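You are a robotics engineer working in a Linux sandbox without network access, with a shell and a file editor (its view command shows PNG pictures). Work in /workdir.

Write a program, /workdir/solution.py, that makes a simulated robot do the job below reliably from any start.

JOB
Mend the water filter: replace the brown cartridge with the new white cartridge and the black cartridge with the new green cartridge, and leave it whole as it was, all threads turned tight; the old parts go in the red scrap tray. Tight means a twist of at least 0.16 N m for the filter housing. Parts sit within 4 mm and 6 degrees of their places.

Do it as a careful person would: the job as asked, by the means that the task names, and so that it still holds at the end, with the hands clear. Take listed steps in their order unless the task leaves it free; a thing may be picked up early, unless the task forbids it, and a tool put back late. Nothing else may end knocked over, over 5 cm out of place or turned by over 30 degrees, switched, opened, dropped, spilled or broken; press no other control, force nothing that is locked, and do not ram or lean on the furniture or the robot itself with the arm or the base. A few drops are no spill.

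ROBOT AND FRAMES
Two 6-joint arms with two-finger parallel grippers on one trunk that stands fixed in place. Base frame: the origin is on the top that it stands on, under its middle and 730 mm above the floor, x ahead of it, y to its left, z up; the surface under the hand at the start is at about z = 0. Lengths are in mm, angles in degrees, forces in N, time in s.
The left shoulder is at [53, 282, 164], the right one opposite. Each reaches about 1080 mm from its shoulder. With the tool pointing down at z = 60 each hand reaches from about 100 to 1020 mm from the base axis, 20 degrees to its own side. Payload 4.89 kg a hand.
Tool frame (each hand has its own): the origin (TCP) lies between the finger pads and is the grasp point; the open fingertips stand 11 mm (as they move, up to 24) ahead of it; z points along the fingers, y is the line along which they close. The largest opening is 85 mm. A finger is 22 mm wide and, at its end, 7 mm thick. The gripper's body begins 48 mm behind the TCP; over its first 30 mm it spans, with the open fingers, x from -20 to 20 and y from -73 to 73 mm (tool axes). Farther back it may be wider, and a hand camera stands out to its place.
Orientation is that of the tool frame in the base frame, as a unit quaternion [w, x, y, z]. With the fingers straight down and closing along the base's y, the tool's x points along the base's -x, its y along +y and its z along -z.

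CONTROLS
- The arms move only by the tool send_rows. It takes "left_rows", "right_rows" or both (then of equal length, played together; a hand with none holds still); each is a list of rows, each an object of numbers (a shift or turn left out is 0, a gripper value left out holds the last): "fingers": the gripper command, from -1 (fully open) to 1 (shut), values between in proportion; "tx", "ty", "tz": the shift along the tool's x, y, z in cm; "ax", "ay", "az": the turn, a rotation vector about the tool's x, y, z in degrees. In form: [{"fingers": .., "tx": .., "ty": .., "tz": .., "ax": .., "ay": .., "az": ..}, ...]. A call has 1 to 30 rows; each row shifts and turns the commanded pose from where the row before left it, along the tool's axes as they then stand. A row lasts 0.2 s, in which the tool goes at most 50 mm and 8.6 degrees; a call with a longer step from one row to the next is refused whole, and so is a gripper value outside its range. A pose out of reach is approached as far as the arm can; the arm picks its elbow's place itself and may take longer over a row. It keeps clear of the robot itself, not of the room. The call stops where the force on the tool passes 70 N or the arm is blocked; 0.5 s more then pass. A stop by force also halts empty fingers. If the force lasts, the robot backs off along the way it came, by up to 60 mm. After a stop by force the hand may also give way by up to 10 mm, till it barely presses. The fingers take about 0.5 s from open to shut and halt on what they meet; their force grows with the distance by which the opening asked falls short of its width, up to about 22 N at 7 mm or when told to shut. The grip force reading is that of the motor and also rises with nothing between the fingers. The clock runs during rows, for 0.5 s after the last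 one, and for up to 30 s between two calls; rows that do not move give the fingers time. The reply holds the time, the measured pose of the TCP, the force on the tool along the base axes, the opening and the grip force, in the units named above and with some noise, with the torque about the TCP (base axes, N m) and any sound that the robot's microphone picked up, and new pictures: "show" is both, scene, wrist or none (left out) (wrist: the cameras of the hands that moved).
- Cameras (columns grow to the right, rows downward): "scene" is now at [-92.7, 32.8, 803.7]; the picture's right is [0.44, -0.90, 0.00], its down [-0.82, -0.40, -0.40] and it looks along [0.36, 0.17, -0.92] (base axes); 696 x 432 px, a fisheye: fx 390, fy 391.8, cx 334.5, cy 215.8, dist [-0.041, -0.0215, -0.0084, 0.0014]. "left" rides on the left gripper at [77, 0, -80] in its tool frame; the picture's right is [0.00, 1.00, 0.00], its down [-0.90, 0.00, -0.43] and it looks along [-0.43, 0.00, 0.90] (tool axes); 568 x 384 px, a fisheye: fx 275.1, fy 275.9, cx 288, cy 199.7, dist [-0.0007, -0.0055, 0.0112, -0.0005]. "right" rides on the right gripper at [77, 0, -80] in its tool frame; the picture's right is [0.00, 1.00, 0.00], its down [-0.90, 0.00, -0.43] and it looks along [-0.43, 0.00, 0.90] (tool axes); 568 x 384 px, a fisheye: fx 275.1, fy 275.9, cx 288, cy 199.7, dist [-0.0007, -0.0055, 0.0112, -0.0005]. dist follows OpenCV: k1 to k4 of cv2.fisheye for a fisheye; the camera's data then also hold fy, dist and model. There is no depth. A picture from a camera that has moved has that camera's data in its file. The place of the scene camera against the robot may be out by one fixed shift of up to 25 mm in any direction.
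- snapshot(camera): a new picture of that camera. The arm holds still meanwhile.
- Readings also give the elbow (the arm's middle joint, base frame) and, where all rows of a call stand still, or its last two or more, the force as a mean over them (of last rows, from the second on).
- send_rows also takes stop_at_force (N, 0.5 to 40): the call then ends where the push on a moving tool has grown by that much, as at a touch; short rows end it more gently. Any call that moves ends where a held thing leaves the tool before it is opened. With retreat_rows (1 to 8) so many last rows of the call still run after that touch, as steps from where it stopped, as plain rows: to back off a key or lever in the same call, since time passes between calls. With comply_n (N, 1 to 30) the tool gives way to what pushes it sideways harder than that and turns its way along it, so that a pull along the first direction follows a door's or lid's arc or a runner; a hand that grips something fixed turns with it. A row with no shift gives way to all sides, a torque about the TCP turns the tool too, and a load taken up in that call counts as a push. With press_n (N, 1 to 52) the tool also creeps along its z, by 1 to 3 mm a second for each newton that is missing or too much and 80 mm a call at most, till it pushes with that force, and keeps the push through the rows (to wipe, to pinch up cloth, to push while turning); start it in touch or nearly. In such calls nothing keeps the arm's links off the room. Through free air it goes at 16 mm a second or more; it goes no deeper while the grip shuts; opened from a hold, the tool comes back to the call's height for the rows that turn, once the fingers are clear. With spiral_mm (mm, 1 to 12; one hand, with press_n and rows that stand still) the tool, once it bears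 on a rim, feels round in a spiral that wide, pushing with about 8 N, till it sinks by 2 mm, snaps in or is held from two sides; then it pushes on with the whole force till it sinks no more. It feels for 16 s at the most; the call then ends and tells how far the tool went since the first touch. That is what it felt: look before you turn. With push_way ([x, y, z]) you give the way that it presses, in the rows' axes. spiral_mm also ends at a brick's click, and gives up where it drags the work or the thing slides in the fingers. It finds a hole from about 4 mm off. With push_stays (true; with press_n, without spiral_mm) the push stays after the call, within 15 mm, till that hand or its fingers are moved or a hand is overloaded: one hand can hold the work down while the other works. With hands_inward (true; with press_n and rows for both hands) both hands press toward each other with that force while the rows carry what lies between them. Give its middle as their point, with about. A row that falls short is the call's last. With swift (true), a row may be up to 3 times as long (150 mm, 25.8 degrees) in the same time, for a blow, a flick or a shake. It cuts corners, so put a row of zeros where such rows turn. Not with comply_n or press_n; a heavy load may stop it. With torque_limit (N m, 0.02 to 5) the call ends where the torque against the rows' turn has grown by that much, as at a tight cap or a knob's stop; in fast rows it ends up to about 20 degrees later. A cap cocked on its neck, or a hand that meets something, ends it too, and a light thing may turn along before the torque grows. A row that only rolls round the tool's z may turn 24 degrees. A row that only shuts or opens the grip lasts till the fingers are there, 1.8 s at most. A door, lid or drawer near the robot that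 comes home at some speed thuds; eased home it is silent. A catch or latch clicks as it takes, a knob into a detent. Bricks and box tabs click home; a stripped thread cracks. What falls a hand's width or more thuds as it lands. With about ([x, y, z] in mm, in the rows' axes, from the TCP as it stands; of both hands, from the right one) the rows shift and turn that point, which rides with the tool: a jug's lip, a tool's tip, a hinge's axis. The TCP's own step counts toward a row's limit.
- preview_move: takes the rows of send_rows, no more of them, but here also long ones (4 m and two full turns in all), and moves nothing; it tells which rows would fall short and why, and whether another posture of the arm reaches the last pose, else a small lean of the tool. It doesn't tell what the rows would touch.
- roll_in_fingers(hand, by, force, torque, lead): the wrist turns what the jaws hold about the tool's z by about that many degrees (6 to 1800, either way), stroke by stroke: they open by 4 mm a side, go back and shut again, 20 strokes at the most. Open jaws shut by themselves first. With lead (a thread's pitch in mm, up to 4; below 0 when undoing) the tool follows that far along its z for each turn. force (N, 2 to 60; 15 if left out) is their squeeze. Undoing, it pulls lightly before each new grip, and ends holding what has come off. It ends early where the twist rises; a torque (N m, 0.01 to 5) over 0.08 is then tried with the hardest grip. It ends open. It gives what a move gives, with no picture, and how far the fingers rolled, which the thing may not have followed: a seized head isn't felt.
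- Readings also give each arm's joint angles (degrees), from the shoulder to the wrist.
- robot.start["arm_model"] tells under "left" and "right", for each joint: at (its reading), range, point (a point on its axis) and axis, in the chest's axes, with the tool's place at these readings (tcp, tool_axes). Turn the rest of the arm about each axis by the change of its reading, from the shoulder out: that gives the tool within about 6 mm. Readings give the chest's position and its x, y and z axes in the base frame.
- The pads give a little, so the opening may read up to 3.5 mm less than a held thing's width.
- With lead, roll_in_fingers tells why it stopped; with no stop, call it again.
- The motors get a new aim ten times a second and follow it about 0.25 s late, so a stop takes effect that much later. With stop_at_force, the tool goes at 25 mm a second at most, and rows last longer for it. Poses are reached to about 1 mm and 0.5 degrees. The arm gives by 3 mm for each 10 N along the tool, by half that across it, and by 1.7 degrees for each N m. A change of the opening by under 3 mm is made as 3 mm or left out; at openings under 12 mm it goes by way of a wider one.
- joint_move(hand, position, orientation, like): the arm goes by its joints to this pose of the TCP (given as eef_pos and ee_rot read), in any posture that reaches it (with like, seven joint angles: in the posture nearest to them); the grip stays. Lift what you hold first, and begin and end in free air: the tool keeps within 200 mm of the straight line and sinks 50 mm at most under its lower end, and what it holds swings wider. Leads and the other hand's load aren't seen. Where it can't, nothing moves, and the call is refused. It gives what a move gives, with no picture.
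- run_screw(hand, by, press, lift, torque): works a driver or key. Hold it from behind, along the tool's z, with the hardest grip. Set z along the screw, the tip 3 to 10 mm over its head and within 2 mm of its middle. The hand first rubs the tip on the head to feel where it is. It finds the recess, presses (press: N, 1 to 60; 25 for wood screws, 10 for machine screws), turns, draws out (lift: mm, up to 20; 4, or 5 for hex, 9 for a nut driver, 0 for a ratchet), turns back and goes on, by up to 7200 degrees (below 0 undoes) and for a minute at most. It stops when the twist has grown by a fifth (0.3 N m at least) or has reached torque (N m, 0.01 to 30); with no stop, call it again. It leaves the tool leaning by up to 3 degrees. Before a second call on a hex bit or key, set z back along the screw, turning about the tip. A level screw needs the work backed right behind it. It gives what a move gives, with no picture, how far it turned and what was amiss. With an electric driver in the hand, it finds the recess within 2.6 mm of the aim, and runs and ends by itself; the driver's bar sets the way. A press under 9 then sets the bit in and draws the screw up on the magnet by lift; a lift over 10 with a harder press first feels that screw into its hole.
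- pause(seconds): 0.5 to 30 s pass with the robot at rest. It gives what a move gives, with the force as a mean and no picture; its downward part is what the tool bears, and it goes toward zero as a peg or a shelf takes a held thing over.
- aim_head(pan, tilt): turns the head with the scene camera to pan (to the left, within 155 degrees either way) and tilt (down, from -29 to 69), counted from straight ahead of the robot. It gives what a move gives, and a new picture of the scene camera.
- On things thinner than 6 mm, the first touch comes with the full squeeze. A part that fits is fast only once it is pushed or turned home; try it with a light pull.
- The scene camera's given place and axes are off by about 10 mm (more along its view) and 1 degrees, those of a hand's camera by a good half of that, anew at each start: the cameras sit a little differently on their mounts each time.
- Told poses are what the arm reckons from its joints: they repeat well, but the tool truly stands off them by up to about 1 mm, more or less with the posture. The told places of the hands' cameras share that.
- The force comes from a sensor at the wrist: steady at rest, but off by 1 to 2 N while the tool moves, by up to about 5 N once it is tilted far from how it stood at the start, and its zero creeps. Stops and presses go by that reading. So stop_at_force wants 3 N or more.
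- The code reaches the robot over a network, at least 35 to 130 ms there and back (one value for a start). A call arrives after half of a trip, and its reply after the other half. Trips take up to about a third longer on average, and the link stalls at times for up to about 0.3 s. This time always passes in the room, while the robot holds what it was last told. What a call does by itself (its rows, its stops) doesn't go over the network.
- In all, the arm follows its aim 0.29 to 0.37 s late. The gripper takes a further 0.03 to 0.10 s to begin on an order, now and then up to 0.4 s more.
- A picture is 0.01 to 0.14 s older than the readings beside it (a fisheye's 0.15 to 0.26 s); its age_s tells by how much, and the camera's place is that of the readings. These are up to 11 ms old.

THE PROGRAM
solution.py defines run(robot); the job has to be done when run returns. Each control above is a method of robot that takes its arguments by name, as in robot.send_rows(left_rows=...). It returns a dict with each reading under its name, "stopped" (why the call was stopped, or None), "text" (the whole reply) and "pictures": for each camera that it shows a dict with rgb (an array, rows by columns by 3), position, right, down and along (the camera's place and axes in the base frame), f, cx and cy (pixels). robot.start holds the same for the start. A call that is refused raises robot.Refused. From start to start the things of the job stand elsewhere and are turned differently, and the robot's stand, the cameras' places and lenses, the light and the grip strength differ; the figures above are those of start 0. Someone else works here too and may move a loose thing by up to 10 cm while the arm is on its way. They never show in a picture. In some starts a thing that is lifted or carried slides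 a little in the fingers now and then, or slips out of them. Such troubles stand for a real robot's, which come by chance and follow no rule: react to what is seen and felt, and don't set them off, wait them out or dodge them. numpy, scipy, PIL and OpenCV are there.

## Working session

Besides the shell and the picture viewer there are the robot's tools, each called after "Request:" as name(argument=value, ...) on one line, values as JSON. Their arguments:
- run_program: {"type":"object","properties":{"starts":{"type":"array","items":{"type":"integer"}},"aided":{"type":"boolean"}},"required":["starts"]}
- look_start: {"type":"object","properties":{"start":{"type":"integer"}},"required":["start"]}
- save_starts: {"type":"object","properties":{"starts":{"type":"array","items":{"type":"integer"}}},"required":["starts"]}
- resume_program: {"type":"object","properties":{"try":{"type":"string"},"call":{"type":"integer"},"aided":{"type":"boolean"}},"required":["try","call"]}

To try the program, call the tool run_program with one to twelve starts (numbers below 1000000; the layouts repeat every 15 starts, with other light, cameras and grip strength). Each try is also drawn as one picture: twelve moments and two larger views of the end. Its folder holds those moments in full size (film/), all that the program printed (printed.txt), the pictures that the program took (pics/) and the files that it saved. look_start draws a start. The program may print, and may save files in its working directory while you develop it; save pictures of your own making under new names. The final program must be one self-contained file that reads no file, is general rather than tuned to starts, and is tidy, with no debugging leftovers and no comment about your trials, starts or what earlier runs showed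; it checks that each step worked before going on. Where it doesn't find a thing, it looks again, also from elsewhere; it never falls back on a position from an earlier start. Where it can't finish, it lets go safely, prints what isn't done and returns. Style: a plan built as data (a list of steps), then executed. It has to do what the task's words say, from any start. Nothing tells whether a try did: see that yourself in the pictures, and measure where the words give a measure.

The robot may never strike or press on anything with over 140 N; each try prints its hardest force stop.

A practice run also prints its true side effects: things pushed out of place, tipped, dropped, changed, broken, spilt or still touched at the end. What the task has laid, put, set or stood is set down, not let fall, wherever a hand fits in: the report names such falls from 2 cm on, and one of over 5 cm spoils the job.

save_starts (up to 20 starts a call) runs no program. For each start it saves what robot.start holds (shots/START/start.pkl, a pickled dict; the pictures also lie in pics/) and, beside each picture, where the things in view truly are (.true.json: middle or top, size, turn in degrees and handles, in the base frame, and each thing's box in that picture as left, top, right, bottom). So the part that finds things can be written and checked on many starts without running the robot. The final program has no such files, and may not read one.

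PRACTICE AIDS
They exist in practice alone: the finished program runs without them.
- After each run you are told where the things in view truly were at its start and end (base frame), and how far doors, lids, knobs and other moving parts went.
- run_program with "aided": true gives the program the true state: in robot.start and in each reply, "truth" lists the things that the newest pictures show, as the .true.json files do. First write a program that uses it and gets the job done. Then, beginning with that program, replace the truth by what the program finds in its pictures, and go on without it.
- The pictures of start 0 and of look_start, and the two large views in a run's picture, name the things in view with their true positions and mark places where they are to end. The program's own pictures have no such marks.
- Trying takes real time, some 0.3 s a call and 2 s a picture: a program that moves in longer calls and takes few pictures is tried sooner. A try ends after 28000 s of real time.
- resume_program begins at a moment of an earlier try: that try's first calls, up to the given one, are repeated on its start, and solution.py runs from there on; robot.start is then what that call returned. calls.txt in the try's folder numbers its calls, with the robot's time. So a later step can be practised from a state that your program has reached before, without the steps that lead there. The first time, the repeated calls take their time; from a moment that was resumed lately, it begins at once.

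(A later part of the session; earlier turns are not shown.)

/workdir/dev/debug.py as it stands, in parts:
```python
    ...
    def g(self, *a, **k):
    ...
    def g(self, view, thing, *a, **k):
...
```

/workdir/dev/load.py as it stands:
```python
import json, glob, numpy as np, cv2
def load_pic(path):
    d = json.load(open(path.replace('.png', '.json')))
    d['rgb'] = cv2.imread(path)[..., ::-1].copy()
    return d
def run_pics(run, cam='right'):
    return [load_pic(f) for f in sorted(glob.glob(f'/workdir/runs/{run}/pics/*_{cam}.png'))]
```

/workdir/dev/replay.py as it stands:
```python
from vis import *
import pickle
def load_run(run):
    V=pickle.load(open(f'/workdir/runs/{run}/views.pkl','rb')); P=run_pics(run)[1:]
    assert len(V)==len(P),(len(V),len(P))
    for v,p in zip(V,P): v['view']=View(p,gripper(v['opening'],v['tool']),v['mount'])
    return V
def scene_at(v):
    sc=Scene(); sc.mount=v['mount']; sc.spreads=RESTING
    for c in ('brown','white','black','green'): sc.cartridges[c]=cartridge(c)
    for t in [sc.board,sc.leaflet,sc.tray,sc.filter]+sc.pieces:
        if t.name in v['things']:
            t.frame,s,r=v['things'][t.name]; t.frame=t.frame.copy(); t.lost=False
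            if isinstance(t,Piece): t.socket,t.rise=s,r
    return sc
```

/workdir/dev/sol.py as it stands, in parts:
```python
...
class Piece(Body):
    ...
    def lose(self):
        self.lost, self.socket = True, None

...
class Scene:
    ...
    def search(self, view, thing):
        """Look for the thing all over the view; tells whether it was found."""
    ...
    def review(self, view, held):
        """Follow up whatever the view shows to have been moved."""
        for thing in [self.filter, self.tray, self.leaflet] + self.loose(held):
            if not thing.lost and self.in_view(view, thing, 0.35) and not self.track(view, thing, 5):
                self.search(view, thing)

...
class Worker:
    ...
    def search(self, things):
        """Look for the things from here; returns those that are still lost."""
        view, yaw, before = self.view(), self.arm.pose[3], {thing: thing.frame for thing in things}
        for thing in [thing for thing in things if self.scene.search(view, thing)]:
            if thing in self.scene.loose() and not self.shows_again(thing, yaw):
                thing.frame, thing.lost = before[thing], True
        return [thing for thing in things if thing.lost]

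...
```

Request:
run_program(starts=[30,31,33,35,38,41], aided=true)

```text
start 30: the program ran to its end; ended at 898 s after 542 calls; force stops 0; side effects: none; picture: runs/036_start30/film.png
truly, at the start (base frame, mm): white cartridge middle [592.0, -331.0, 60.0], turned -174.0 degrees; green cartridge middle [461.0, -173.0, 60.0], turned -120.0 degrees; pink cartridge middle [475.0, 125.0, 96.0], turned 90.0 degrees; filter housing middle [475.0, -55.0, 111.0], turned 90.0 degrees; filter housing middle [475.0, 35.0, 111.0], turned 90.0 degrees; filter housing middle [475.0, 125.0, 111.0], turned 90.0 degrees; brown cartridge middle [475.0, -55.0, 96.0], turned 90.0 degrees; black cartridge middle [475.0, 35.0, 96.0], turned 90.0 degrees; purifier scrap top [475.0, 370.0, 16.0], turned 90.0 degrees; red scrap tray middle [475.0, 370.0, 30.0], turned 90.0 degrees; water filter base middle [475.0, 56.0, 75.0], turned 90.0 degrees; grey board middle [475.0, 55.0, 10.0], turned 90.0 degrees; filter leaflet middle [192.0, 130.0, 133.0], turned 88.0 degrees
truly, at the end (base frame, mm): white cartridge middle [475.0, -55.0, 96.0], turned -156.0 degrees; green cartridge middle [475.0, 35.0, 96.0], turned -120.0 degrees; pink cartridge middle [475.0, 124.0, 96.0], turned 90.0 degrees; filter housing middle [474.0, -56.0, 111.0], turned -46.0 degrees; filter housing middle [475.0, 34.0, 111.0], turned -162.0 degrees; filter housing middle [475.0, 124.0, 111.0], turned 90.0 degrees; brown cartridge middle [438.0, 357.0, 64.0], turned 129.0 degrees; black cartridge middle [544.0, 328.0, 64.0], turned -59.0 degrees; purifier scrap top [475.0, 370.0, 16.0], turned 90.0 degrees; water filter base middle [475.0, 56.0, 75.0], turned 90.0 degrees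; filter leaflet middle [192.0, 130.0, 133.0], turned 88.0 degrees; grey board middle [475.0, 55.0, 10.0], turned 90.0 degrees
Trying again: the housing 1 slipped out of the fingers
Trying again: the housing 1 slipped out of the fingers
Trying again: the brown cartridge slipped out of the fingers
Trying again: the white cartridge slipped out of the fingers
Trying again: the housing 1 slipped out of the fingers
The filter is mended.

start 31: the program ran to its end; ended at 866 s after 529 calls; force stops 0; side effects: none; picture: runs/036_start31/film.png
truly, at the start (base frame, mm): white cartridge middle [510.0, -181.0, 60.0], turned -112.0 degrees; green cartridge middle [445.0, -237.0, 60.0], turned 92.0 degrees; pink cartridge middle [475.0, 125.0, 96.0], turned 90.0 degrees; filter housing middle [475.0, -55.0, 111.0], turned 90.0 degrees; filter housing middle [475.0, 35.0, 111.0], turned 90.0 degrees; filter housing middle [475.0, 125.0, 111.0], turned 90.0 degrees; brown cartridge middle [475.0, -55.0, 96.0], turned 90.0 degrees; black cartridge middle [475.0, 35.0, 96.0], turned 90.0 degrees; purifier scrap top [475.0, 370.0, 16.0], turned 90.0 degrees; red scrap tray middle [475.0, 370.0, 30.0], turned 90.0 degrees; water filter base middle [475.0, 56.0, 75.0], turned 90.0 degrees; grey board middle [475.0, 55.0, 10.0], turned 90.0 degrees
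truly, at the end (base frame, mm): white cartridge middle [475.0, -55.0, 96.0], turned -89.0 degrees; green cartridge middle [475.0, 34.0, 96.0], turned 48.0 degrees; pink cartridge middle [475.0, 124.0, 96.0], turned 90.0 degrees; filter housing middle [474.0, -56.0, 111.0], turned 113.0 degrees; filter housing middle [474.0, 34.0, 111.0], turned -154.0 degrees; filter housing middle [475.0, 124.0, 111.0], turned 90.0 degrees; brown cartridge middle [436.0, 355.0, 64.0], turned 26.0 degrees; black cartridge middle [517.0, 328.0, 64.0], turned -150.0 degrees; purifier scrap top [475.0, 370.0, 16.0], turned 90.0 degrees; water filter base middle [475.0, 56.0, 75.0], turned 90.0 degrees; grey board middle [475.0, 55.0, 10.0], turned 90.0 degrees; filter leaflet middle [197.0, -82.0, 133.0], turned 90.0 degrees
Trying again: the housing 1 slipped out of the fingers
Trying again: the brown cartridge slipped out of the fingers
Trying again: the white cartridge slipped out of the fingers
Trying again: the green cartridge slipped out of the fingers
The filter is mended.

start 33: the program ran to its end; ended at 736 s after 353 calls; force stops 0; side effects: none; picture: runs/036_start33/film.png
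truly, at the start (base frame, mm): white cartridge middle [616.0, -319.0, 60.0], turned 36.0 degrees; green cartridge middle [380.0, -140.0, 60.0], turned 139.0 degrees; pink cartridge middle [475.0, 25.0, 96.0], turned 90.0 degrees; filter housing middle [475.0, -155.0, 111.0], turned 90.0 degrees; filter housing middle [475.0, -65.0, 111.0], turned 90.0 degrees; filter housing middle [475.0, 25.0, 111.0], turned 90.0 degrees; brown cartridge middle [475.0, -155.0, 96.0], turned 90.0 degrees; black cartridge middle [475.0, -65.0, 96.0], turned 90.0 degrees; purifier scrap top [475.0, 270.0, 16.0], turned 90.0 degrees; water filter base middle [475.0, -44.0, 75.0], turned 90.0 degrees; grey board middle [475.0, -45.0, 10.0], turned 90.0 degrees; red scrap tray middle [475.0, 270.0, 30.0], turned 90.0 degrees; filter leaflet middle [184.0, -44.0, 133.0], turned 90.0 degrees
truly, at the end (base frame, mm): white cartridge middle [476.0, -155.0, 96.0], turned 100.0 degrees; green cartridge middle [347.0, -190.0, 60.0], turned 139.0 degrees; pink cartridge middle [474.0, 25.0, 96.0], turned 90.0 degrees; filter housing middle [381.0, -114.0, 60.0], turned 91.0 degrees; filter housing middle [475.0, -65.0, 111.0], turned 91.0 degrees; filter housing middle [474.0, 25.0, 111.0], turned 91.0 degrees; brown cartridge middle [435.0, 255.0, 64.0], turned 106.0 degrees; black cartridge middle [475.0, -65.0, 96.0], turned 91.0 degrees; purifier scrap top [475.0, 270.0, 16.0], turned 90.0 degrees; water filter base middle [475.0, -43.0, 75.0], turned 91.0 degrees; filter leaflet middle [182.0, -42.0, 133.0], turned 90.0 degrees; grey board middle [475.0, -45.0, 10.0], turned 90.0 degrees
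Trying again: the housing 1 slipped out of the fingers
Trying again: the brown cartridge slipped out of the fingers
Trying again: the brown cartridge slipped out of the fingers
Trying again: the housing 1 slipped out of the fingers
Trying again: the housing 1 slipped out of the fingers
Trying again: the green cartridge slipped out of the fingers
Could not put the housing over the white cartridge: not to be seen: green cartridge.
Not done: put the housing over the white cartridge; tighten the housing of the white cartridge; unscrew the housing of the black cartridge and stand it by; put the black cartridge in the scrap tray; fit the green cartridge; put the housing over the green cartridge; tighten the housing of the green cartridge; put the leaflet back if it was slid aside; take the hand clear and look the work over.

start 35: the program ran to its end; ended at 1015 s after 603 calls; force stops 0; side effects: none; picture: runs/036_start35/film.png
truly, at the start (base frame, mm): white cartridge middle [593.0, -82.0, 60.0], turned 15.0 degrees; green cartridge middle [485.0, -206.0, 60.0], turned -151.0 degrees; pink cartridge middle [475.0, 125.0, 96.0], turned 90.0 degrees; filter housing middle [475.0, -55.0, 111.0], turned 90.0 degrees; filter housing middle [475.0, 35.0, 111.0], turned 90.0 degrees; filter housing middle [475.0, 125.0, 111.0], turned 90.0 degrees; brown cartridge middle [475.0, -55.0, 96.0], turned 90.0 degrees; black cartridge middle [475.0, 35.0, 96.0], turned 90.0 degrees; purifier scrap top [475.0, 370.0, 16.0], turned 90.0 degrees; red scrap tray middle [475.0, 370.0, 30.0], turned 90.0 degrees; water filter base middle [475.0, 56.0, 75.0], turned 90.0 degrees; grey board middle [475.0, 55.0, 10.0], turned 90.0 degrees
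truly, at the end (base frame, mm): white cartridge middle [473.0, -55.0, 96.0], turned 46.0 degrees; green cartridge middle [473.0, 33.0, 96.0], turned -152.0 degrees; pink cartridge middle [475.0, 124.0, 96.0], turned 90.0 degrees; filter housing middle [474.0, -56.0, 111.0], turned -149.0 degrees; filter housing middle [474.0, 34.0, 111.0], turned -161.0 degrees; filter housing middle [475.0, 124.0, 111.0], turned 90.0 degrees; brown cartridge middle [410.0, 327.0, 64.0], turned 90.0 degrees; black cartridge middle [407.0, 411.0, 64.0], turned 127.0 degrees; purifier scrap top [475.0, 370.0, 16.0], turned 90.0 degrees; water filter base middle [474.0, 56.0, 75.0], turned 90.0 degrees; filter leaflet middle [178.0, 17.0, 133.0], turned 86.0 degrees; grey board middle [475.0, 55.0, 10.0], turned 90.0 degrees
Trying again: the housing 1 slipped out of the fingers
Trying again: the black cartridge slipped out of the fingers
Trying again: the black cartridge is not over its place
Trying again: the black cartridge does not stand where it was put
Trying again: the black cartridge is not over its place
Trying again: the housing 2 slipped out of the fingers
The filter is mended.

start 38: the program ran to its end; ended at 1065 s after 578 calls; force stops 0; side effects: none; picture: runs/036_start38/film.png
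truly, at the start (base frame, mm): white cartridge middle [579.0, -297.0, 60.0], turned -145.0 degrees; green cartridge middle [571.0, -33.0, 60.0], turned -9.0 degrees; pink cartridge middle [475.0, 25.0, 96.0], turned 90.0 degrees; filter housing middle [475.0, -155.0, 111.0], turned 90.0 degrees; filter housing middle [475.0, -65.0, 111.0], turned 90.0 degrees; filter housing middle [475.0, 25.0, 111.0], turned 90.0 degrees; brown cartridge middle [475.0, -155.0, 96.0], turned 90.0 degrees; black cartridge middle [475.0, -65.0, 96.0], turned 90.0 degrees; purifier scrap top [475.0, 270.0, 16.0], turned 90.0 degrees; red scrap tray middle [475.0, 270.0, 30.0], turned 90.0 degrees; water filter base middle [475.0, -44.0, 75.0], turned 90.0 degrees; grey board middle [475.0, -45.0, 10.0], turned 90.0 degrees
truly, at the end (base frame, mm): white cartridge middle [473.0, -156.0, 96.0], turned -25.0 degrees; green cartridge middle [474.0, -64.0, 96.0], turned -39.0 degrees; pink cartridge middle [474.0, 25.0, 96.0], turned 90.0 degrees; filter housing middle [473.0, -155.0, 111.0], turned -69.0 degrees; filter housing middle [474.0, -65.0, 111.0], turned -148.0 degrees; filter housing middle [474.0, 25.0, 111.0], turned 90.0 degrees; brown cartridge middle [432.0, 256.0, 64.0], turned 108.0 degrees; black cartridge middle [540.0, 230.0, 64.0], turned 105.0 degrees; purifier scrap top [475.0, 270.0, 16.0], turned 90.0 degrees; water filter base middle [474.0, -44.0, 75.0], turned 90.0 degrees; filter leaflet middle [185.0, -36.0, 133.0], turned 90.0 degrees; grey board middle [475.0, -45.0, 10.0], turned 90.0 degrees; red scrap tray middle [475.0, 270.0, 30.0], turned 90.0 degrees
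Trying again: the housing 1 slipped out of the fingers
Trying again: the housing 1 is not where it was
Trying again: the housing 1 is not where it was
Trying again: the housing 1 is not where it was
Trying again: the housing 1 does not stand where it was put
Trying again: the brown cartridge slipped out of the fingers
Trying again: the white cartridge slipped out of the fingers
Trying again: the housing 2 slipped out of the fingers
The filter is mended.

start 41: the program ran to its end; ended at 1194 s after 552 calls; force stops 0; side effects: none; picture: runs/036_start41/film.png
truly, at the start (base frame, mm): white cartridge middle [608.0, -323.0, 60.0], turned 166.0 degrees; green cartridge middle [462.0, -192.0, 60.0], turned 125.0 degrees; pink cartridge middle [475.0, 125.0, 96.0], turned 90.0 degrees; filter housing middle [475.0, -55.0, 111.0], turned 90.0 degrees; filter housing middle [475.0, 35.0, 111.0], turned 90.0 degrees; filter housing middle [475.0, 125.0, 111.0], turned 90.0 degrees; brown cartridge middle [475.0, -55.0, 96.0], turned 90.0 degrees; black cartridge middle [475.0, 35.0, 96.0], turned 90.0 degrees; purifier scrap top [475.0, 370.0, 16.0], turned 90.0 degrees; water filter base middle [475.0, 56.0, 75.0], turned 90.0 degrees; red scrap tray middle [475.0, 370.0, 30.0], turned 90.0 degrees; grey board middle [475.0, 55.0, 10.0], turned 90.0 degrees
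truly, at the end (base frame, mm): white cartridge middle [473.0, -55.0, 96.0], turned -135.0 degrees; green cartridge middle [474.0, 33.0, 96.0], turned 155.0 degrees; pink cartridge middle [475.0, 124.0, 96.0], turned 90.0 degrees; filter housing middle [474.0, -56.0, 111.0], turned -162.0 degrees; filter housing middle [474.0, 34.0, 111.0], turned -154.0 degrees; filter housing middle [475.0, 124.0, 111.0], turned 90.0 degrees; brown cartridge middle [434.0, 360.0, 64.0], turned 73.0 degrees; black cartridge middle [533.0, 366.0, 34.0], turned -1.0 degrees; purifier scrap top [475.0, 370.0, 16.0], turned 90.0 degrees; water filter base middle [474.0, 56.0, 75.0], turned 90.0 degrees; filter leaflet middle [178.0, -29.0, 133.0], turned 87.0 degrees; grey board middle [475.0, 55.0, 10.0], turned 90.0 degrees
truly, parts that move: herb spinner crank turns from 0 (shut) to 360 (open) degrees: -0 at the start, -0 to -0 on the way, -0 at the end
Trying again: the housing 2 slipped out of the fingers
Trying again: the black cartridge slipped out of the fingers
Trying again: the brown cartridge slipped out of the fingers
Trying again: there was no room to take the black cartridge
Trying again: there was no room to take the black cartridge
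Trying again: an old cartridge was not in the tray
The filter is mended.
```

```bash
cd /workdir && awk '/===== put the housing over the white/{p=1} p' runs/036_start33/log.txt | grep -v "> t.*{'stop\|TRAVEL\|^ *> t[0-9.]* [0-9]" | sed 's/^ *//; s/  */ /g; s/array//g' | cut -c1-170 | head -150
```

```text
===== put the housing over the white cartridge t 356.9 cpu 18
BRING housing 1 function
FIND
best_grasp housing 1 Goal -> ([ 408.7 -310.6 144.5 60. 0. ], 43.0) cpu 0.0
APPROACH housing 1 [ 408.7 -310.6 144.5 60. 0. ] 43.0
> t361.9 picture [ 408.5 -310.3 199.1 59.9 0.1]
confirm housing 1 True n104 s0.84 [ 410.5 -311.3 75. ] d [ 1.8 -0.7 0. ] err [ 1.5 -0.3 0. ] tilt 0 lean 0.0 rise -36.0
> t366.9 picture [ 410.8 -311.3 144. 59.9 0.1]
confirm housing 1 True n107 s0.78 [ 410.7 -311.4 75. ] d [ 0.2 -0.1 0. ] err [ 1.7 -0.4 0. ] tilt 0 lean 0.0 rise -36.0
GRIP housing 1 43.0
LIFT housing 1
> t372.2 picture [ 410.7 -311.3 171.9 59.9 0.1]
track_held housing 1 None n80 s0.80 (still n78 s0.67) [ 410.7 -311.4 102.6] d [0. 0. 0.] err [ 0.7 -0.4 -0.4] tilt 1 lean 0.0 rise -36.0
SET_DOWN housing 1 Goal
######## drop housing 1 foot [ 374.2 -200.9 132.7]
!! travel Setback the housing 1 slipped out of the fingers
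!! set_down Setback the housing 1 slipped out of the fingers
BACK_OFF
RELEASE
FIND housing 1
> t381.9 picture [ 374. -185.8 276.8 59.9 -0.1]
search View housing 1 -> True cpu 0.3
@@ (([ 374.6, -211.6, 75. ]), 0) truth [([373.0, -211.0, 75.0], 0)]
SHOWS_AGAIN housing 1 60.0
> t389.0 picture [ 375.2 -141.2 239.7 -90. 0. ]
track housing 1 True n75 s0.78 [ 373.6 -210.5 75. ] d [-1. 1.1 0. ] err [0.6 0.5 0. ] tilt 0 lean 0.0 rise -36.0
best_grasp housing 1 Goal -> ([ 373.6 -210.5 144.5 -90. 0. ], 43.0) cpu 0.0
APPROACH housing 1 [ 373.6 -210.5 144.5 -90. 0. ] 43.0
> t393.4 picture [ 374.2 -210.2 198.1 -90. 0. ]
confirm housing 1 True n103 s0.71 [ 372.5 -211.3 75. ] d [-1.1 -0.8 0. ] err [-0.5 -0.3 0. ] tilt 0 lean 0.0 rise -36.0
> t401.1 picture [ 372.6 -211.6 144.4 -90. 0. ]
track green cartridge True n59 s0.83 [ 377.9 -140. 59.5] d [-2.6 -0. 0. ] err [-2.1 0. -0.5] tilt 0 lean 0.0 rise -36.0
confirm housing 1 True n108 s0.69 [ 372.4 -211.2 75. ] d [-0.1 0.1 0. ] err [-0.6 -0.2 0. ] tilt 0 lean 0.0 rise -36.0
GRIP housing 1 43.0
LIFT housing 1
> t406.4 picture [ 372.5 -211.5 172.5 -90. 0.1]
track_held housing 1 None n83 s0.80 (still n80 s0.48) [ 372.7 -211. 102.8] d [0. 0. 0.] err [-0.3 0. -0.2] tilt 0 lean 0.0 rise -36.0
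SET_DOWN housing 1 Goal
!! travel Setback the housing 1 slipped out of the fingers
!! set_down Setback the housing 1 slipped out of the fingers
BACK_OFF
RELEASE
FIND housing 1
> t413.0 picture [ 314.2 -202.7 230.2 -90. 0.1]
search View housing 1 -> True cpu 1.4
@@ (([ 391.4, -182. , 68.7]), 64) truth [([395.0, -185.0, 63.0], 67)]
SHOWS_AGAIN housing 1 -90.0
> t419.6 picture [ 321.8 -181.9 240.8 -0.2 -0.1]
track housing 1 True n65 s0.90 [ 393.1 -184.5 64.5] d [ 1.6 -2.5 -4.2] err [-1.9 0.5 1.5] tilt 67 lean 65.2 rise -6.6
BRING housing 1 method
FIND
best_grasp housing 1 Goal -> (None, 58) cpu 0.0
best_grasp green cartridge Goal -> ([ 377.9 -140. 91. -60. 15. ], 38) cpu 0.3
BRING green cartridge function
FIND
best_grasp green cartridge Goal -> ([ 377.9 -140. 91. -60. 15. ], 38) cpu 0.3
APPROACH green cartridge [ 377.9 -140. 91. -60. 15. ] 38
> t429.5 picture [ 377.7 -139.7 147.5 -59.9 15. ]
confirm green cartridge True n113 s0.82 [ 379.6 -140.6 59.5] d [ 1.8 -0.6 0. ] err [-0.4 -0.6 -0.5] tilt 0 lean 0.0 rise -36.0
> t437.2 picture [ 379.8 -140.3 91.7 -59.9 15. ]
confirm green cartridge True n120 s0.87 [ 379.4 -140.6 59.5] d [-0.3 -0. 0. ] err [-0.6 -0.6 -0.5] tilt 0 lean 0.0 rise -36.0
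GRIP green cartridge 38
LIFT green cartridge
> t442.1 picture [ 379.6 -140.2 119.7 -59.9 15. ]
track_held green cartridge None n92 s0.81 (still n94 s0.79) [ 379.2 -140.5 87.3] d [0. 0. 0.] err [ 0.2 -0.5 0.3] tilt 0 lean 0.0 rise -36.0
SET_DOWN green cartridge Goal
######## drop green cartridge foot [ 345.4 -206.5 99.1]
!! travel Setback the green cartridge slipped out of the fingers
!! set_down Setback the green cartridge slipped out of the fingers
BACK_OFF
RELEASE
FIND green cartridge
> t453.4 picture [ 345.8 -225.3 230.7 -59.9 15. ]
search View green cartridge -> False cpu 1.8
@@ False truth [([347.0, -190.0, 60.0], 0)]
> t464.2 picture [378.6 -70.7 240.6 -89.9 0.1]
search View green cartridge -> False cpu 2.1
@@ False truth [([347.0, -190.0, 60.0], 0)]
> t472.9 picture [ 309.8 -140. 240.8 -0.1 0.2]
search View green cartridge -> False cpu 2.0
@@ False truth [([347.0, -190.0, 60.0], 0)]
> t481.4 picture [ 379.2 -210.1 240.1 89.6 0.3]
search View green cartridge -> False cpu 1.9
@@ False truth [([347.0, -190.0, 60.0], 0)]
> t489.6 picture [ 448.3 -146.3 240. -184.9 0.1]
search View green cartridge -> False cpu 2.6
@@ False truth [([347.0, -190.0, 60.0], 0)]
> t503.3 picture [430. -60.5 429.9 -0.1 5.2]
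search View green cartridge -> False cpu 2.7
@@ False truth [([347.0, -190.0, 60.0], 0)]
> t517.5 picture [ 408.3 -279.5 400.1 -0.1 5.2]
search View green cartridge -> False cpu 2.4
@@ False truth [([347.0, -190.0, 60.0], 0)]
> t536.2 picture [400.6 60.4 379.7 -0.2 0.3]
search View green cartridge -> False cpu 2.2
@@ False truth [([347.0, -190.0, 60.0], 0)]
> t544.2 picture [380.4 0.6 430.5 -0.1 25.2]
search View green cartridge -> False cpu 1.8
@@ False truth [([347.0, -190.0, 60.0], 0)]
> t555.1 picture [ 419. -150.1 379.7 89.6 0. ]
search View green cartridge -> False cpu 1.9
@@ False truth [([347.0, -190.0, 60.0], 0)]
> t565.6 picture [399.2 0.2 380.1 -80. -0.2]
search View green cartridge -> False cpu 2.2
@@ False truth [([347.0, -190.0, 60.0], 0)]
> t573.5 picture [429.5 -59.8 339.6 -0.2 5.2]
search View green cartridge -> False cpu 2.2
@@ False truth [([347.0, -190.0, 60.0], 0)]
> t587.2 picture [ 410.1 -280.1 310.9 -0.2 5.2]
search View green cartridge -> False cpu 2.3
@@ False truth [([347.0, -190.0, 60.0], 0)]
> t605.7 picture [400. 59.9 290.6 -0.2 0.2]
search View green cartridge -> True cpu 2.2
@@ (([ 351.7, -232.1, 60.1]), 45) truth [([347.0, -190.0, 60.0], 0)]
SHOWS_AGAIN green cartridge 0.0
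> t619.9 picture [ 351.8 -161.5 240. -90.2 0.1]
track green cartridge False n96 s0.37 [ 351.7 -232.1 60.1] d [0. 0. 0.] err [ 4.7 -42.1 0.1] tilt 0 lean 44.5 rise -21.8
> t628.1 picture [ 352.1 -301.5 240.1 90. -0.3]
track green cartridge False n75 s0.31 [ 351.7 -232.1 60.1] d [0. 0. 0.] err [ 4.7 -42.1 0.1] tilt 0 lean 44.5 rise -21.8
> t633.5 picture [ 352.2 -232. 239.8 -185. 0. ]
track green cartridge False n97 s0.10 [ 351.7 -232.1 60.1] d [0. 0. 0.] err [ 4.7 -42.1 0.1] tilt 0 lean 44.5 rise -21.8
> t646.3 picture [380.5 0.2 340.5 0. 25. ]
search View green cartridge -> False cpu 1.8
@@ False truth [([347.0, -190.0, 60.0], 0)]
> t657.3 picture [ 419.9 -149.9 290.4 89.9 0.2]
search View green cartridge -> False cpu 1.8
@@ False truth [([347.0, -190.0, 60.0], 0)]
> t667.7 picture [400.2 0.3 290.3 -79.9 -0.1]
search View green cartridge -> False cpu 2.1
@@ False truth [([347.0, -190.0, 60.0], 0)]
!! find Unfinished not to be seen: green cartridge
!! bring Unfinished not to be seen: green cartridge
!! bring Unfinished not to be seen: green cartridge
!! bring Unfinished not to be seen: green cartridge
LET_GO_SAFELY
RELEASE
BACK_OFF
RELEASE
FIND leaflet
SLIDE_LEAFLET -57.2
FIND leaflet
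> t680.9 picture [379.6 -0.1 429.7 0. 24.8]
search View leaflet -> True cpu 0.5
@@ (([182.7, 11.4, 0. ]), 0) truth [([181.0, 12.0, 133.0], 0)]
FIND leaflet
> t730.6 picture [379.4 0.6 430. 0.1 25.2]
search View leaflet -> True cpu 0.5
@@ (([183. , -43.1, 0. ]), 0) truth [([182.0, -42.0, 133.0], 0)]
END cpu 61
```

```bash
cd /workdir && cat dev/vis.py
```

```text
import sys, time, json; sys.path.insert(0,'/workdir/dev')
from sol import *
from load import *
np.set_printoptions(suppress=True, precision=2, linewidth=200)
NOMINAL=rigid((77,0,-80)); a=np.radians(25.44); NOMINAL[:3,:3]=np.array([[0,1,0],[-np.cos(a),0,-np.sin(a)],[-np.sin(a),0,np.cos(a)]]).T
def mkview(p, mount, opening=85):
    v=View(p,None,mount); v.hand=gripper(opening, v.told@inv(NOMINAL)); return v
def pix(view, X):
    x,y,z=np.moveaxis(carried(inv(view.frame),X),-1,0); o=np.hypot(x,y)+1e-9; t=np.arctan2(o,z); s=t*np.polyval([*view.lens['dist'][::-1],1],t*t)/o
    return np.stack([view.lens['cx']+view.lens['f']*s*x, view.lens['cy']+view.lens['fy']*s*y],-1)
def draw(view, pairs, S=2):
    img=cv2.resize(view.lens['rgb'],None,fx=S,fy=S,interpolation=cv2.INTER_CUBIC)
    for body, others in pairs:
        o=Outline(view,body,others,2.5)
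        for part in body.tinted():
            f=body.frame@part.frame; P,O,sh=part.outline(carried(inv(f),[view.eye]),6)
            for u in pix(view,carried(f,P[sh])): cv2.circle(img,tuple(((u+.5)*S-.5).round().astype(int).clip(-999,9999).tolist()),0,(255,0,255),-1)
        if len(o.points):
            e=o.misfit(body.frame)[2]
            for u,ee in zip(pix(view,carried(view.frame,o.edges)),e): cv2.circle(img,tuple(((u+.5)*S-.5).round().astype(int).tolist()),1,(0,255,0) if abs(ee)<1.3 else (255,0,0),-1)
    return img
def save(imgs, cols=2, path='/workdir/pics/m.png'):
    h,w=imgs[0].shape[:2]; W=np.zeros((h*((len(imgs)+cols-1)//cols),w*cols,3),np.uint8)
    for k,i in enumerate(imgs): W[k//cols*h:k//cols*h+h,k%cols*w:k%cols*w+w]=i
    cv2.imwrite(path,W[...,::-1])
def yaw(f): return np.degrees(np.arctan2(f[1,0],f[0,0]))
```

```bash
cd /workdir/dev && cat > /tmp/t.py <<'EOF'
import sys; sys.path.insert(0,'/workdir/dev')
from replay import *
V=load_run('036_start33')
for v in V:
    if 450<v['t']<500:
        sc=scene_at(v); g=sc.cartridges['green']; g.lose()
        h=sc.housings[0]; was=h.middle
        sc.review(v['view'],None)
        print(v['t'],'housing',was,'->',h.middle,round(h.lean),[(t['centre'],t['tilt']) for t in v['truth'] if t['name']=='filter housing' and abs(t['centre'][2]-111)>1], sc.search(v['view'],g), g.middle)
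EOF
python3 /tmp/t.py; awk '/===== unscrew the housing of the brown/{p=1} /===== put the brown/{exit} p' ../runs/036_start38/log.txt | grep -v "> t.*{'stop\|TRAVEL\|^ *> t[0-9.]* [0-9]" | sed 's/^ *//; s/  */ /g; s/array//g' | cut -c1-170 | tail -n +18
```

```text
453.4 housing [ 393.09 -184.52   64.49] -> [ 376.44 -111.52   65.72] 66 [([381.0, -114.0, 60.0], 70)] True [ 345.47 -190.06   59.5 ]
464.2 housing [ 393.09 -184.52   64.49] -> [ 393.09 -184.52   64.49] 65 [([381.0, -114.0, 60.0], 70)] False [ 379.15 -140.54   87.3 ]
472.9 housing [ 393.09 -184.52   64.49] -> [ 393.09 -184.52   64.49] 65 [([381.0, -114.0, 60.0], 70)] False [ 379.15 -140.54   87.3 ]
481.4 housing [ 393.09 -184.52   64.49] -> [ 393.09 -184.52   64.49] 65 [([381.0, -114.0, 60.0], 70)] False [ 379.15 -140.54   87.3 ]
489.6 housing [ 393.09 -184.52   64.49] -> [ 393.09 -184.52   64.49] 65 [([381.0, -114.0, 60.0], 70)] False [ 379.15 -140.54   87.3 ]
GRIP housing 1 43.0
RELEASE
REACH_KNOB housing 1 -110.0
> t100.2 picture [ 474.3 -154.9 187.4 -110. 0.2]
track filter True n216 s0.85 [473.6 -65. 12. ] d [-0.2 -0.1 0. ] err [-1.6 -0. ] tilt 0 yaw 90.0 yaw 0.4
confirm housing 1 True n112 s0.85 [ 474.1 -155.1 117.1] d [-0.6 -0.8 -0.2] err [ 0.1 -0.1 -0.9] tilt 0 lean 0.0 rise 6.1
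GRIP housing 1 43.0
PULLS_FREE
LIFT housing 1
> t117.6 picture [ 473.9 -155.4 314.3 -189.8 -0.2]
track_held housing 1 None n84 s0.83 (still n86 s0.79) [ 473.9 -155.1 243.7] d [0. 0. 0.] err [-0.1 0.9 -0.3] tilt 0 lean 0.4 rise 9.2
SET_DOWN housing 1 Goal
######## drop housing 1 foot [ 388.1 -174.2 161.7]
!! travel Setback the housing 1 slipped out of the fingers
!! set_down Setback the housing 1 slipped out of the fingers
BACK_OFF
RELEASE
FIND housing 1
> t126.8 picture [ 371. -179.2 293.6 -192.9 -0.4]
search View housing 1 -> True cpu 2.6
@@ (([ 283.2, -171.7, 73.4]), 34) truth [([281.0, -172.0, 72.0], 35)]
SHOWS_AGAIN housing 1 167.0
> t140.2 picture [ 283. -102.5 241.5 -89.7 -0.2]
track housing 1 True n98 s0.92 [ 282. -170.6 72.4] d [-1.2 1.1 -1. ] err [1. 1.4 0.4] tilt 35 lean 34.8 rise -26.5
best_grasp housing 1 Goal -> ([ 291.8 -170.5 58.4 0.9 15. ], 58) cpu 1.1
APPROACH housing 1 [ 291.8 -170.5 58.4 0.9 15. ] 58
> t152.0 picture [ 292.1 -171.3 114.8 0.9 15.1]
confirm housing 1 True n92 s0.76 [ 282. -172. 72.1] d [ 0. -1.4 -0.3] err [ 1. -0. 0.1] tilt 35 lean 34.7 rise -27.7
> t159.2 picture [ 291.6 -171.8 58.8 0.9 15.1]
track housing 1 False n39 s0.16 [ 282. -172. 72.1] d [0. 0. 0.] err [ 1. -0. 0.1] tilt 35 lean 34.7 rise -27.7
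search View housing 1 -> False cpu 3.2
@@ False truth [([281.0, -172.0, 72.0], 35)]
confirm housing 1 False n53 s0.07 [ 282. -172. 72.1] d [0. 0. 0.] err [ 1. -0. 0.1] tilt 35 lean 34.7 rise -27.7
!! approach Setback the housing 1 is not where it was
BACK_OFF
RELEASE
FIND housing 1
> t166.9 picture [ 291.8 -171.9 113.3 0.9 15.1]
search View housing 1 -> True cpu 1.9
@@ (([ 282.9, -171.9, 70.6]), 35) truth [([281.0, -172.0, 72.0], 35)]
SHOWS_AGAIN housing 1 0.9
> t179.1 picture [ 282.7 -102.3 240.8 -89.7 0.2]
track housing 1 True n91 s0.93 [ 281.8 -170.7 72.7] d [-1.1 1.2 2.1] err [0.8 1.3 0.7] tilt 35 lean 34.8 rise -29.0
best_grasp housing 1 Goal -> ([ 291.5 -170.6 58.8 0.7 15. ], 58) cpu 1.0
APPROACH housing 1 [ 291.5 -170.6 58.8 0.7 15. ] 58
> t190.3 picture [ 291.4 -170.7 114.3 1. 15.3]
confirm housing 1 True n90 s0.79 [ 282.1 -172.2 72.1] d [ 0.3 -1.5 -0.7] err [ 1.1 -0.2 0.1] tilt 35 lean 34.7 rise -27.7
> t195.6 picture [ 291.4 -171.7 58.9 1. 15.3]
track housing 1 False n40 s0.24 [ 282.1 -172.2 72.1] d [0. 0. 0.] err [ 1.1 -0.2 0.1] tilt 35 lean 34.7 rise -27.7
search View housing 1 -> False cpu 3.2
@@ False truth [([281.0, -172.0, 72.0], 35)]
confirm housing 1 False n59 s0.06 [ 282.1 -172.2 72.1] d [0. 0. 0.] err [ 1.1 -0.2 0.1] tilt 35 lean 34.7 rise -27.7
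!! approach Setback the housing 1 is not where it was
BACK_OFF
RELEASE
FIND housing 1
> t203.2 picture [ 291.2 -171.7 113.5 1. 15.3]
search View housing 1 -> True cpu 2.0
@@ (([ 282.9, -172. , 70.3]), 35) truth [([281.0, -172.0, 72.0], 35)]
SHOWS_AGAIN housing 1 0.7
> t215.3 picture [ 282.1 -102.2 240.5 -89.7 0.2]
track housing 1 True n97 s0.88 [ 282. -171.3 72.1] d [-0.9 0.7 1.8] err [1. 0.7 0.1] tilt 35 lean 34.8 rise -29.2
best_grasp housing 1 Goal -> ([ 291.7 -171.1 58.1 0.8 15. ], 58) cpu 1.1
APPROACH housing 1 [ 291.7 -171.1 58.1 0.8 15. ] 58
> t226.6 picture [ 291.5 -171.2 114. 1.1 15.1]
confirm housing 1 True n90 s0.78 [ 282.1 -172.2 71.7] d [ 0.1 -0.9 -0.4] err [ 1.1 -0.2 -0.3] tilt 35 lean 34.8 rise -28.1
> t233.0 picture [ 291.6 -172.5 58. 1.1 15.1]
track housing 1 False n39 s0.16 [ 282.1 -172.2 71.7] d [0. 0. 0.] err [ 1.1 -0.2 -0.3] tilt 35 lean 34.8 rise -28.1
search View housing 1 -> False cpu 3.1
@@ False truth [([281.0, -172.0, 72.0], 35)]
confirm housing 1 False n28 s0.00 [ 282.1 -172.2 71.7] d [0. 0. 0.] err [ 1.1 -0.2 -0.3] tilt 35 lean 34.8 rise -28.1
!! approach Setback the housing 1 is not where it was
BACK_OFF
RELEASE
FIND housing 1
> t240.4 picture [ 291.4 -172.6 112.5 1.1 15.1]
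search View housing 1 -> True cpu 3.1
@@ (([ 292.2, -172.3, 57.3]), 144) truth [([281.0, -172.0, 72.0], 35)]
SHOWS_AGAIN housing 1 0.8
> t253.6 picture [ 291.9 -102.8 240.8 -89.8 0.2]
track housing 1 True n78 s0.60 [ 287.8 -176.3 57.8] d [-4.3 -3.9 0.5] err [ 6.8 -4.3 -14.2] tilt 35 lean 141.7 rise 60.2
best_grasp housing 1 Goal -> ([ 277.3 -176.9 71.2 3.3 45. ], 58) cpu 21.9
APPROACH housing 1 [ 277.3 -176.9 71.2 3.3 45. ] 58
> t285.4 picture [ 277.4 -177.1 127.4 3.3 45.2]
track housing 1 True n92 s0.60 [ 290.8 -171.9 54.7] d [ 3. 4.4 -3.2] err [ 9.8 0.1 -17.3] tilt 35 lean 140.4 rise 60.2
confirm housing 1 True n92 s0.59 [ 290.6 -171.9 55.1] d [-0.1 -0. 0.5] err [ 9.6 0.1 -16.9] tilt 35 lean 140.5 rise 55.7
> t290.6 picture [ 279.5 -172.4 68.6 3.3 45.2]
track housing 1 False n70 s0.37 [ 290.6 -171.9 55.1] d [0. 0. 0.] err [ 9.6 0.1 -16.9] tilt 35 lean 140.5 rise 55.7
search View housing 1 -> False cpu 3.2
@@ False truth [([281.0, -172.0, 72.0], 35)]
confirm housing 1 True n70 s0.37 [ 290.6 -171.9 55.1] d [0. 0. 0.] err [ 9.6 0.1 -16.9] tilt 35 lean 140.5 rise 55.7
GRIP housing 1 58
LIFT housing 1
> t299.8 picture [ 279.6 -172.2 96.6 3.3 45.2]
track_held housing 1 None n98 s0.06 (still n91 s0.15) [ 290.6 -171.8 83. ] d [0. 0. 0.] err [ 10.6 0.2 -17. ] tilt 35 lean 140.5 rise 55.7
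SET_DOWN housing 1 Goal
> t309.7 picture [ 384.6 -300.8 68.9 -254.9 -5.2]
track_held housing 1 None n129 s0.29 (still n91 s0.11) [ 380.2 -283.8 68.7] d [0. 0. 0.] err [-3.8 18.2 -3.3] tilt 85 lean 90.1 rise 55.7
LOWER [ 384.2 -301.4 41.1 105. -5.3] 25.0 ()
RELEASE
> t324.0 picture [ 383.7 -302.1 105.9 -254.9 -5.3]
track housing 1 False n128 s0.26 [ 380. -285.1 38.4] d [0. 0. 0.] err [-19. 14.9 -1.6] tilt 90 lean 90.0 rise 55.7
search View housing 1 -> True cpu 0.5
@@ (([ 399.4, -299.8, 41.9]), 89) truth [([399.0, -300.0, 40.0], 90)]
confirm housing 1 True n132 s0.81 [ 399.4 -299.8 41.9] d [-0. -0. -0.] err [0.4 0.2 1.9] tilt 90 lean 89.5 rise -6.6
BACK_OFF
RELEASE
FIND
best_grasp housing 1 Goal -> ([ 407.8 -332.7 42.2 104.3 0. ], 58) cpu 17.5
APPROACH housing 1 [ 407.8 -332.7 42.2 104.3 0. ] 58
> t355.5 picture [ 407.6 -333.8 96.7 -255.5 -0. ]
confirm housing 1 True n134 s0.87 [ 399.3 -299.3 41.5] d [-0.1 0.5 -0.4] err [0.3 0.7 1.5] tilt 90 lean 89.9 rise -6.6
> t363.8 picture [ 407.5 -331.7 41.5 -255.5 -0. ]
confirm housing 1 True n81 s0.78 [ 399. -298.4 39.8] d [-0.3 0.8 -1.7] err [-0. 1.6 -0.2] tilt 90 lean 88.8 rise -9.5
GRIP housing 1 58
LIFT housing 1
> t369.4 picture [ 406.9 -331.1 68.1 -255.5 -0. ]
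track_held housing 1 None n128 s0.15 (still n68 s0.66) [ 398.9 -298.5 67.2] d [0. 0. 0.] err [ 0.9 1.5 -0.8] tilt 90 lean 88.8 rise -9.5
SET_DOWN housing 1 Goal
> t377.6 picture [ 379.1 -284.3 136.6 -269.7 88.4]
track_held housing 1 None n63 s0.09 (still n65 s0.31) [ 379.6 -284.2 103.1] d [0. 0. 0.] err [ 0.6 -0.2 -1.9] tilt 2 lean 0.4 rise -9.5
LOWER [ 379.3 -284.2 108.5 90. 88.7] 25.0 ()
RELEASE
> t388.4 picture [ 378.9 -284.5 176.6 -269.5 88.5]
track housing 1 True n43 s0.77 [ 379.8 -280.2 75. ] d [-0. 4.2 0. ] err [0.8 1.8 0. ] tilt 0 lean 0.0 rise -9.5
confirm housing 1 True n43 s0.77 [ 379.8 -280.2 75. ] d [-0. -0. 0.] err [0.8 1.8 0. ] tilt 0 lean 0.0 rise -36.0
```

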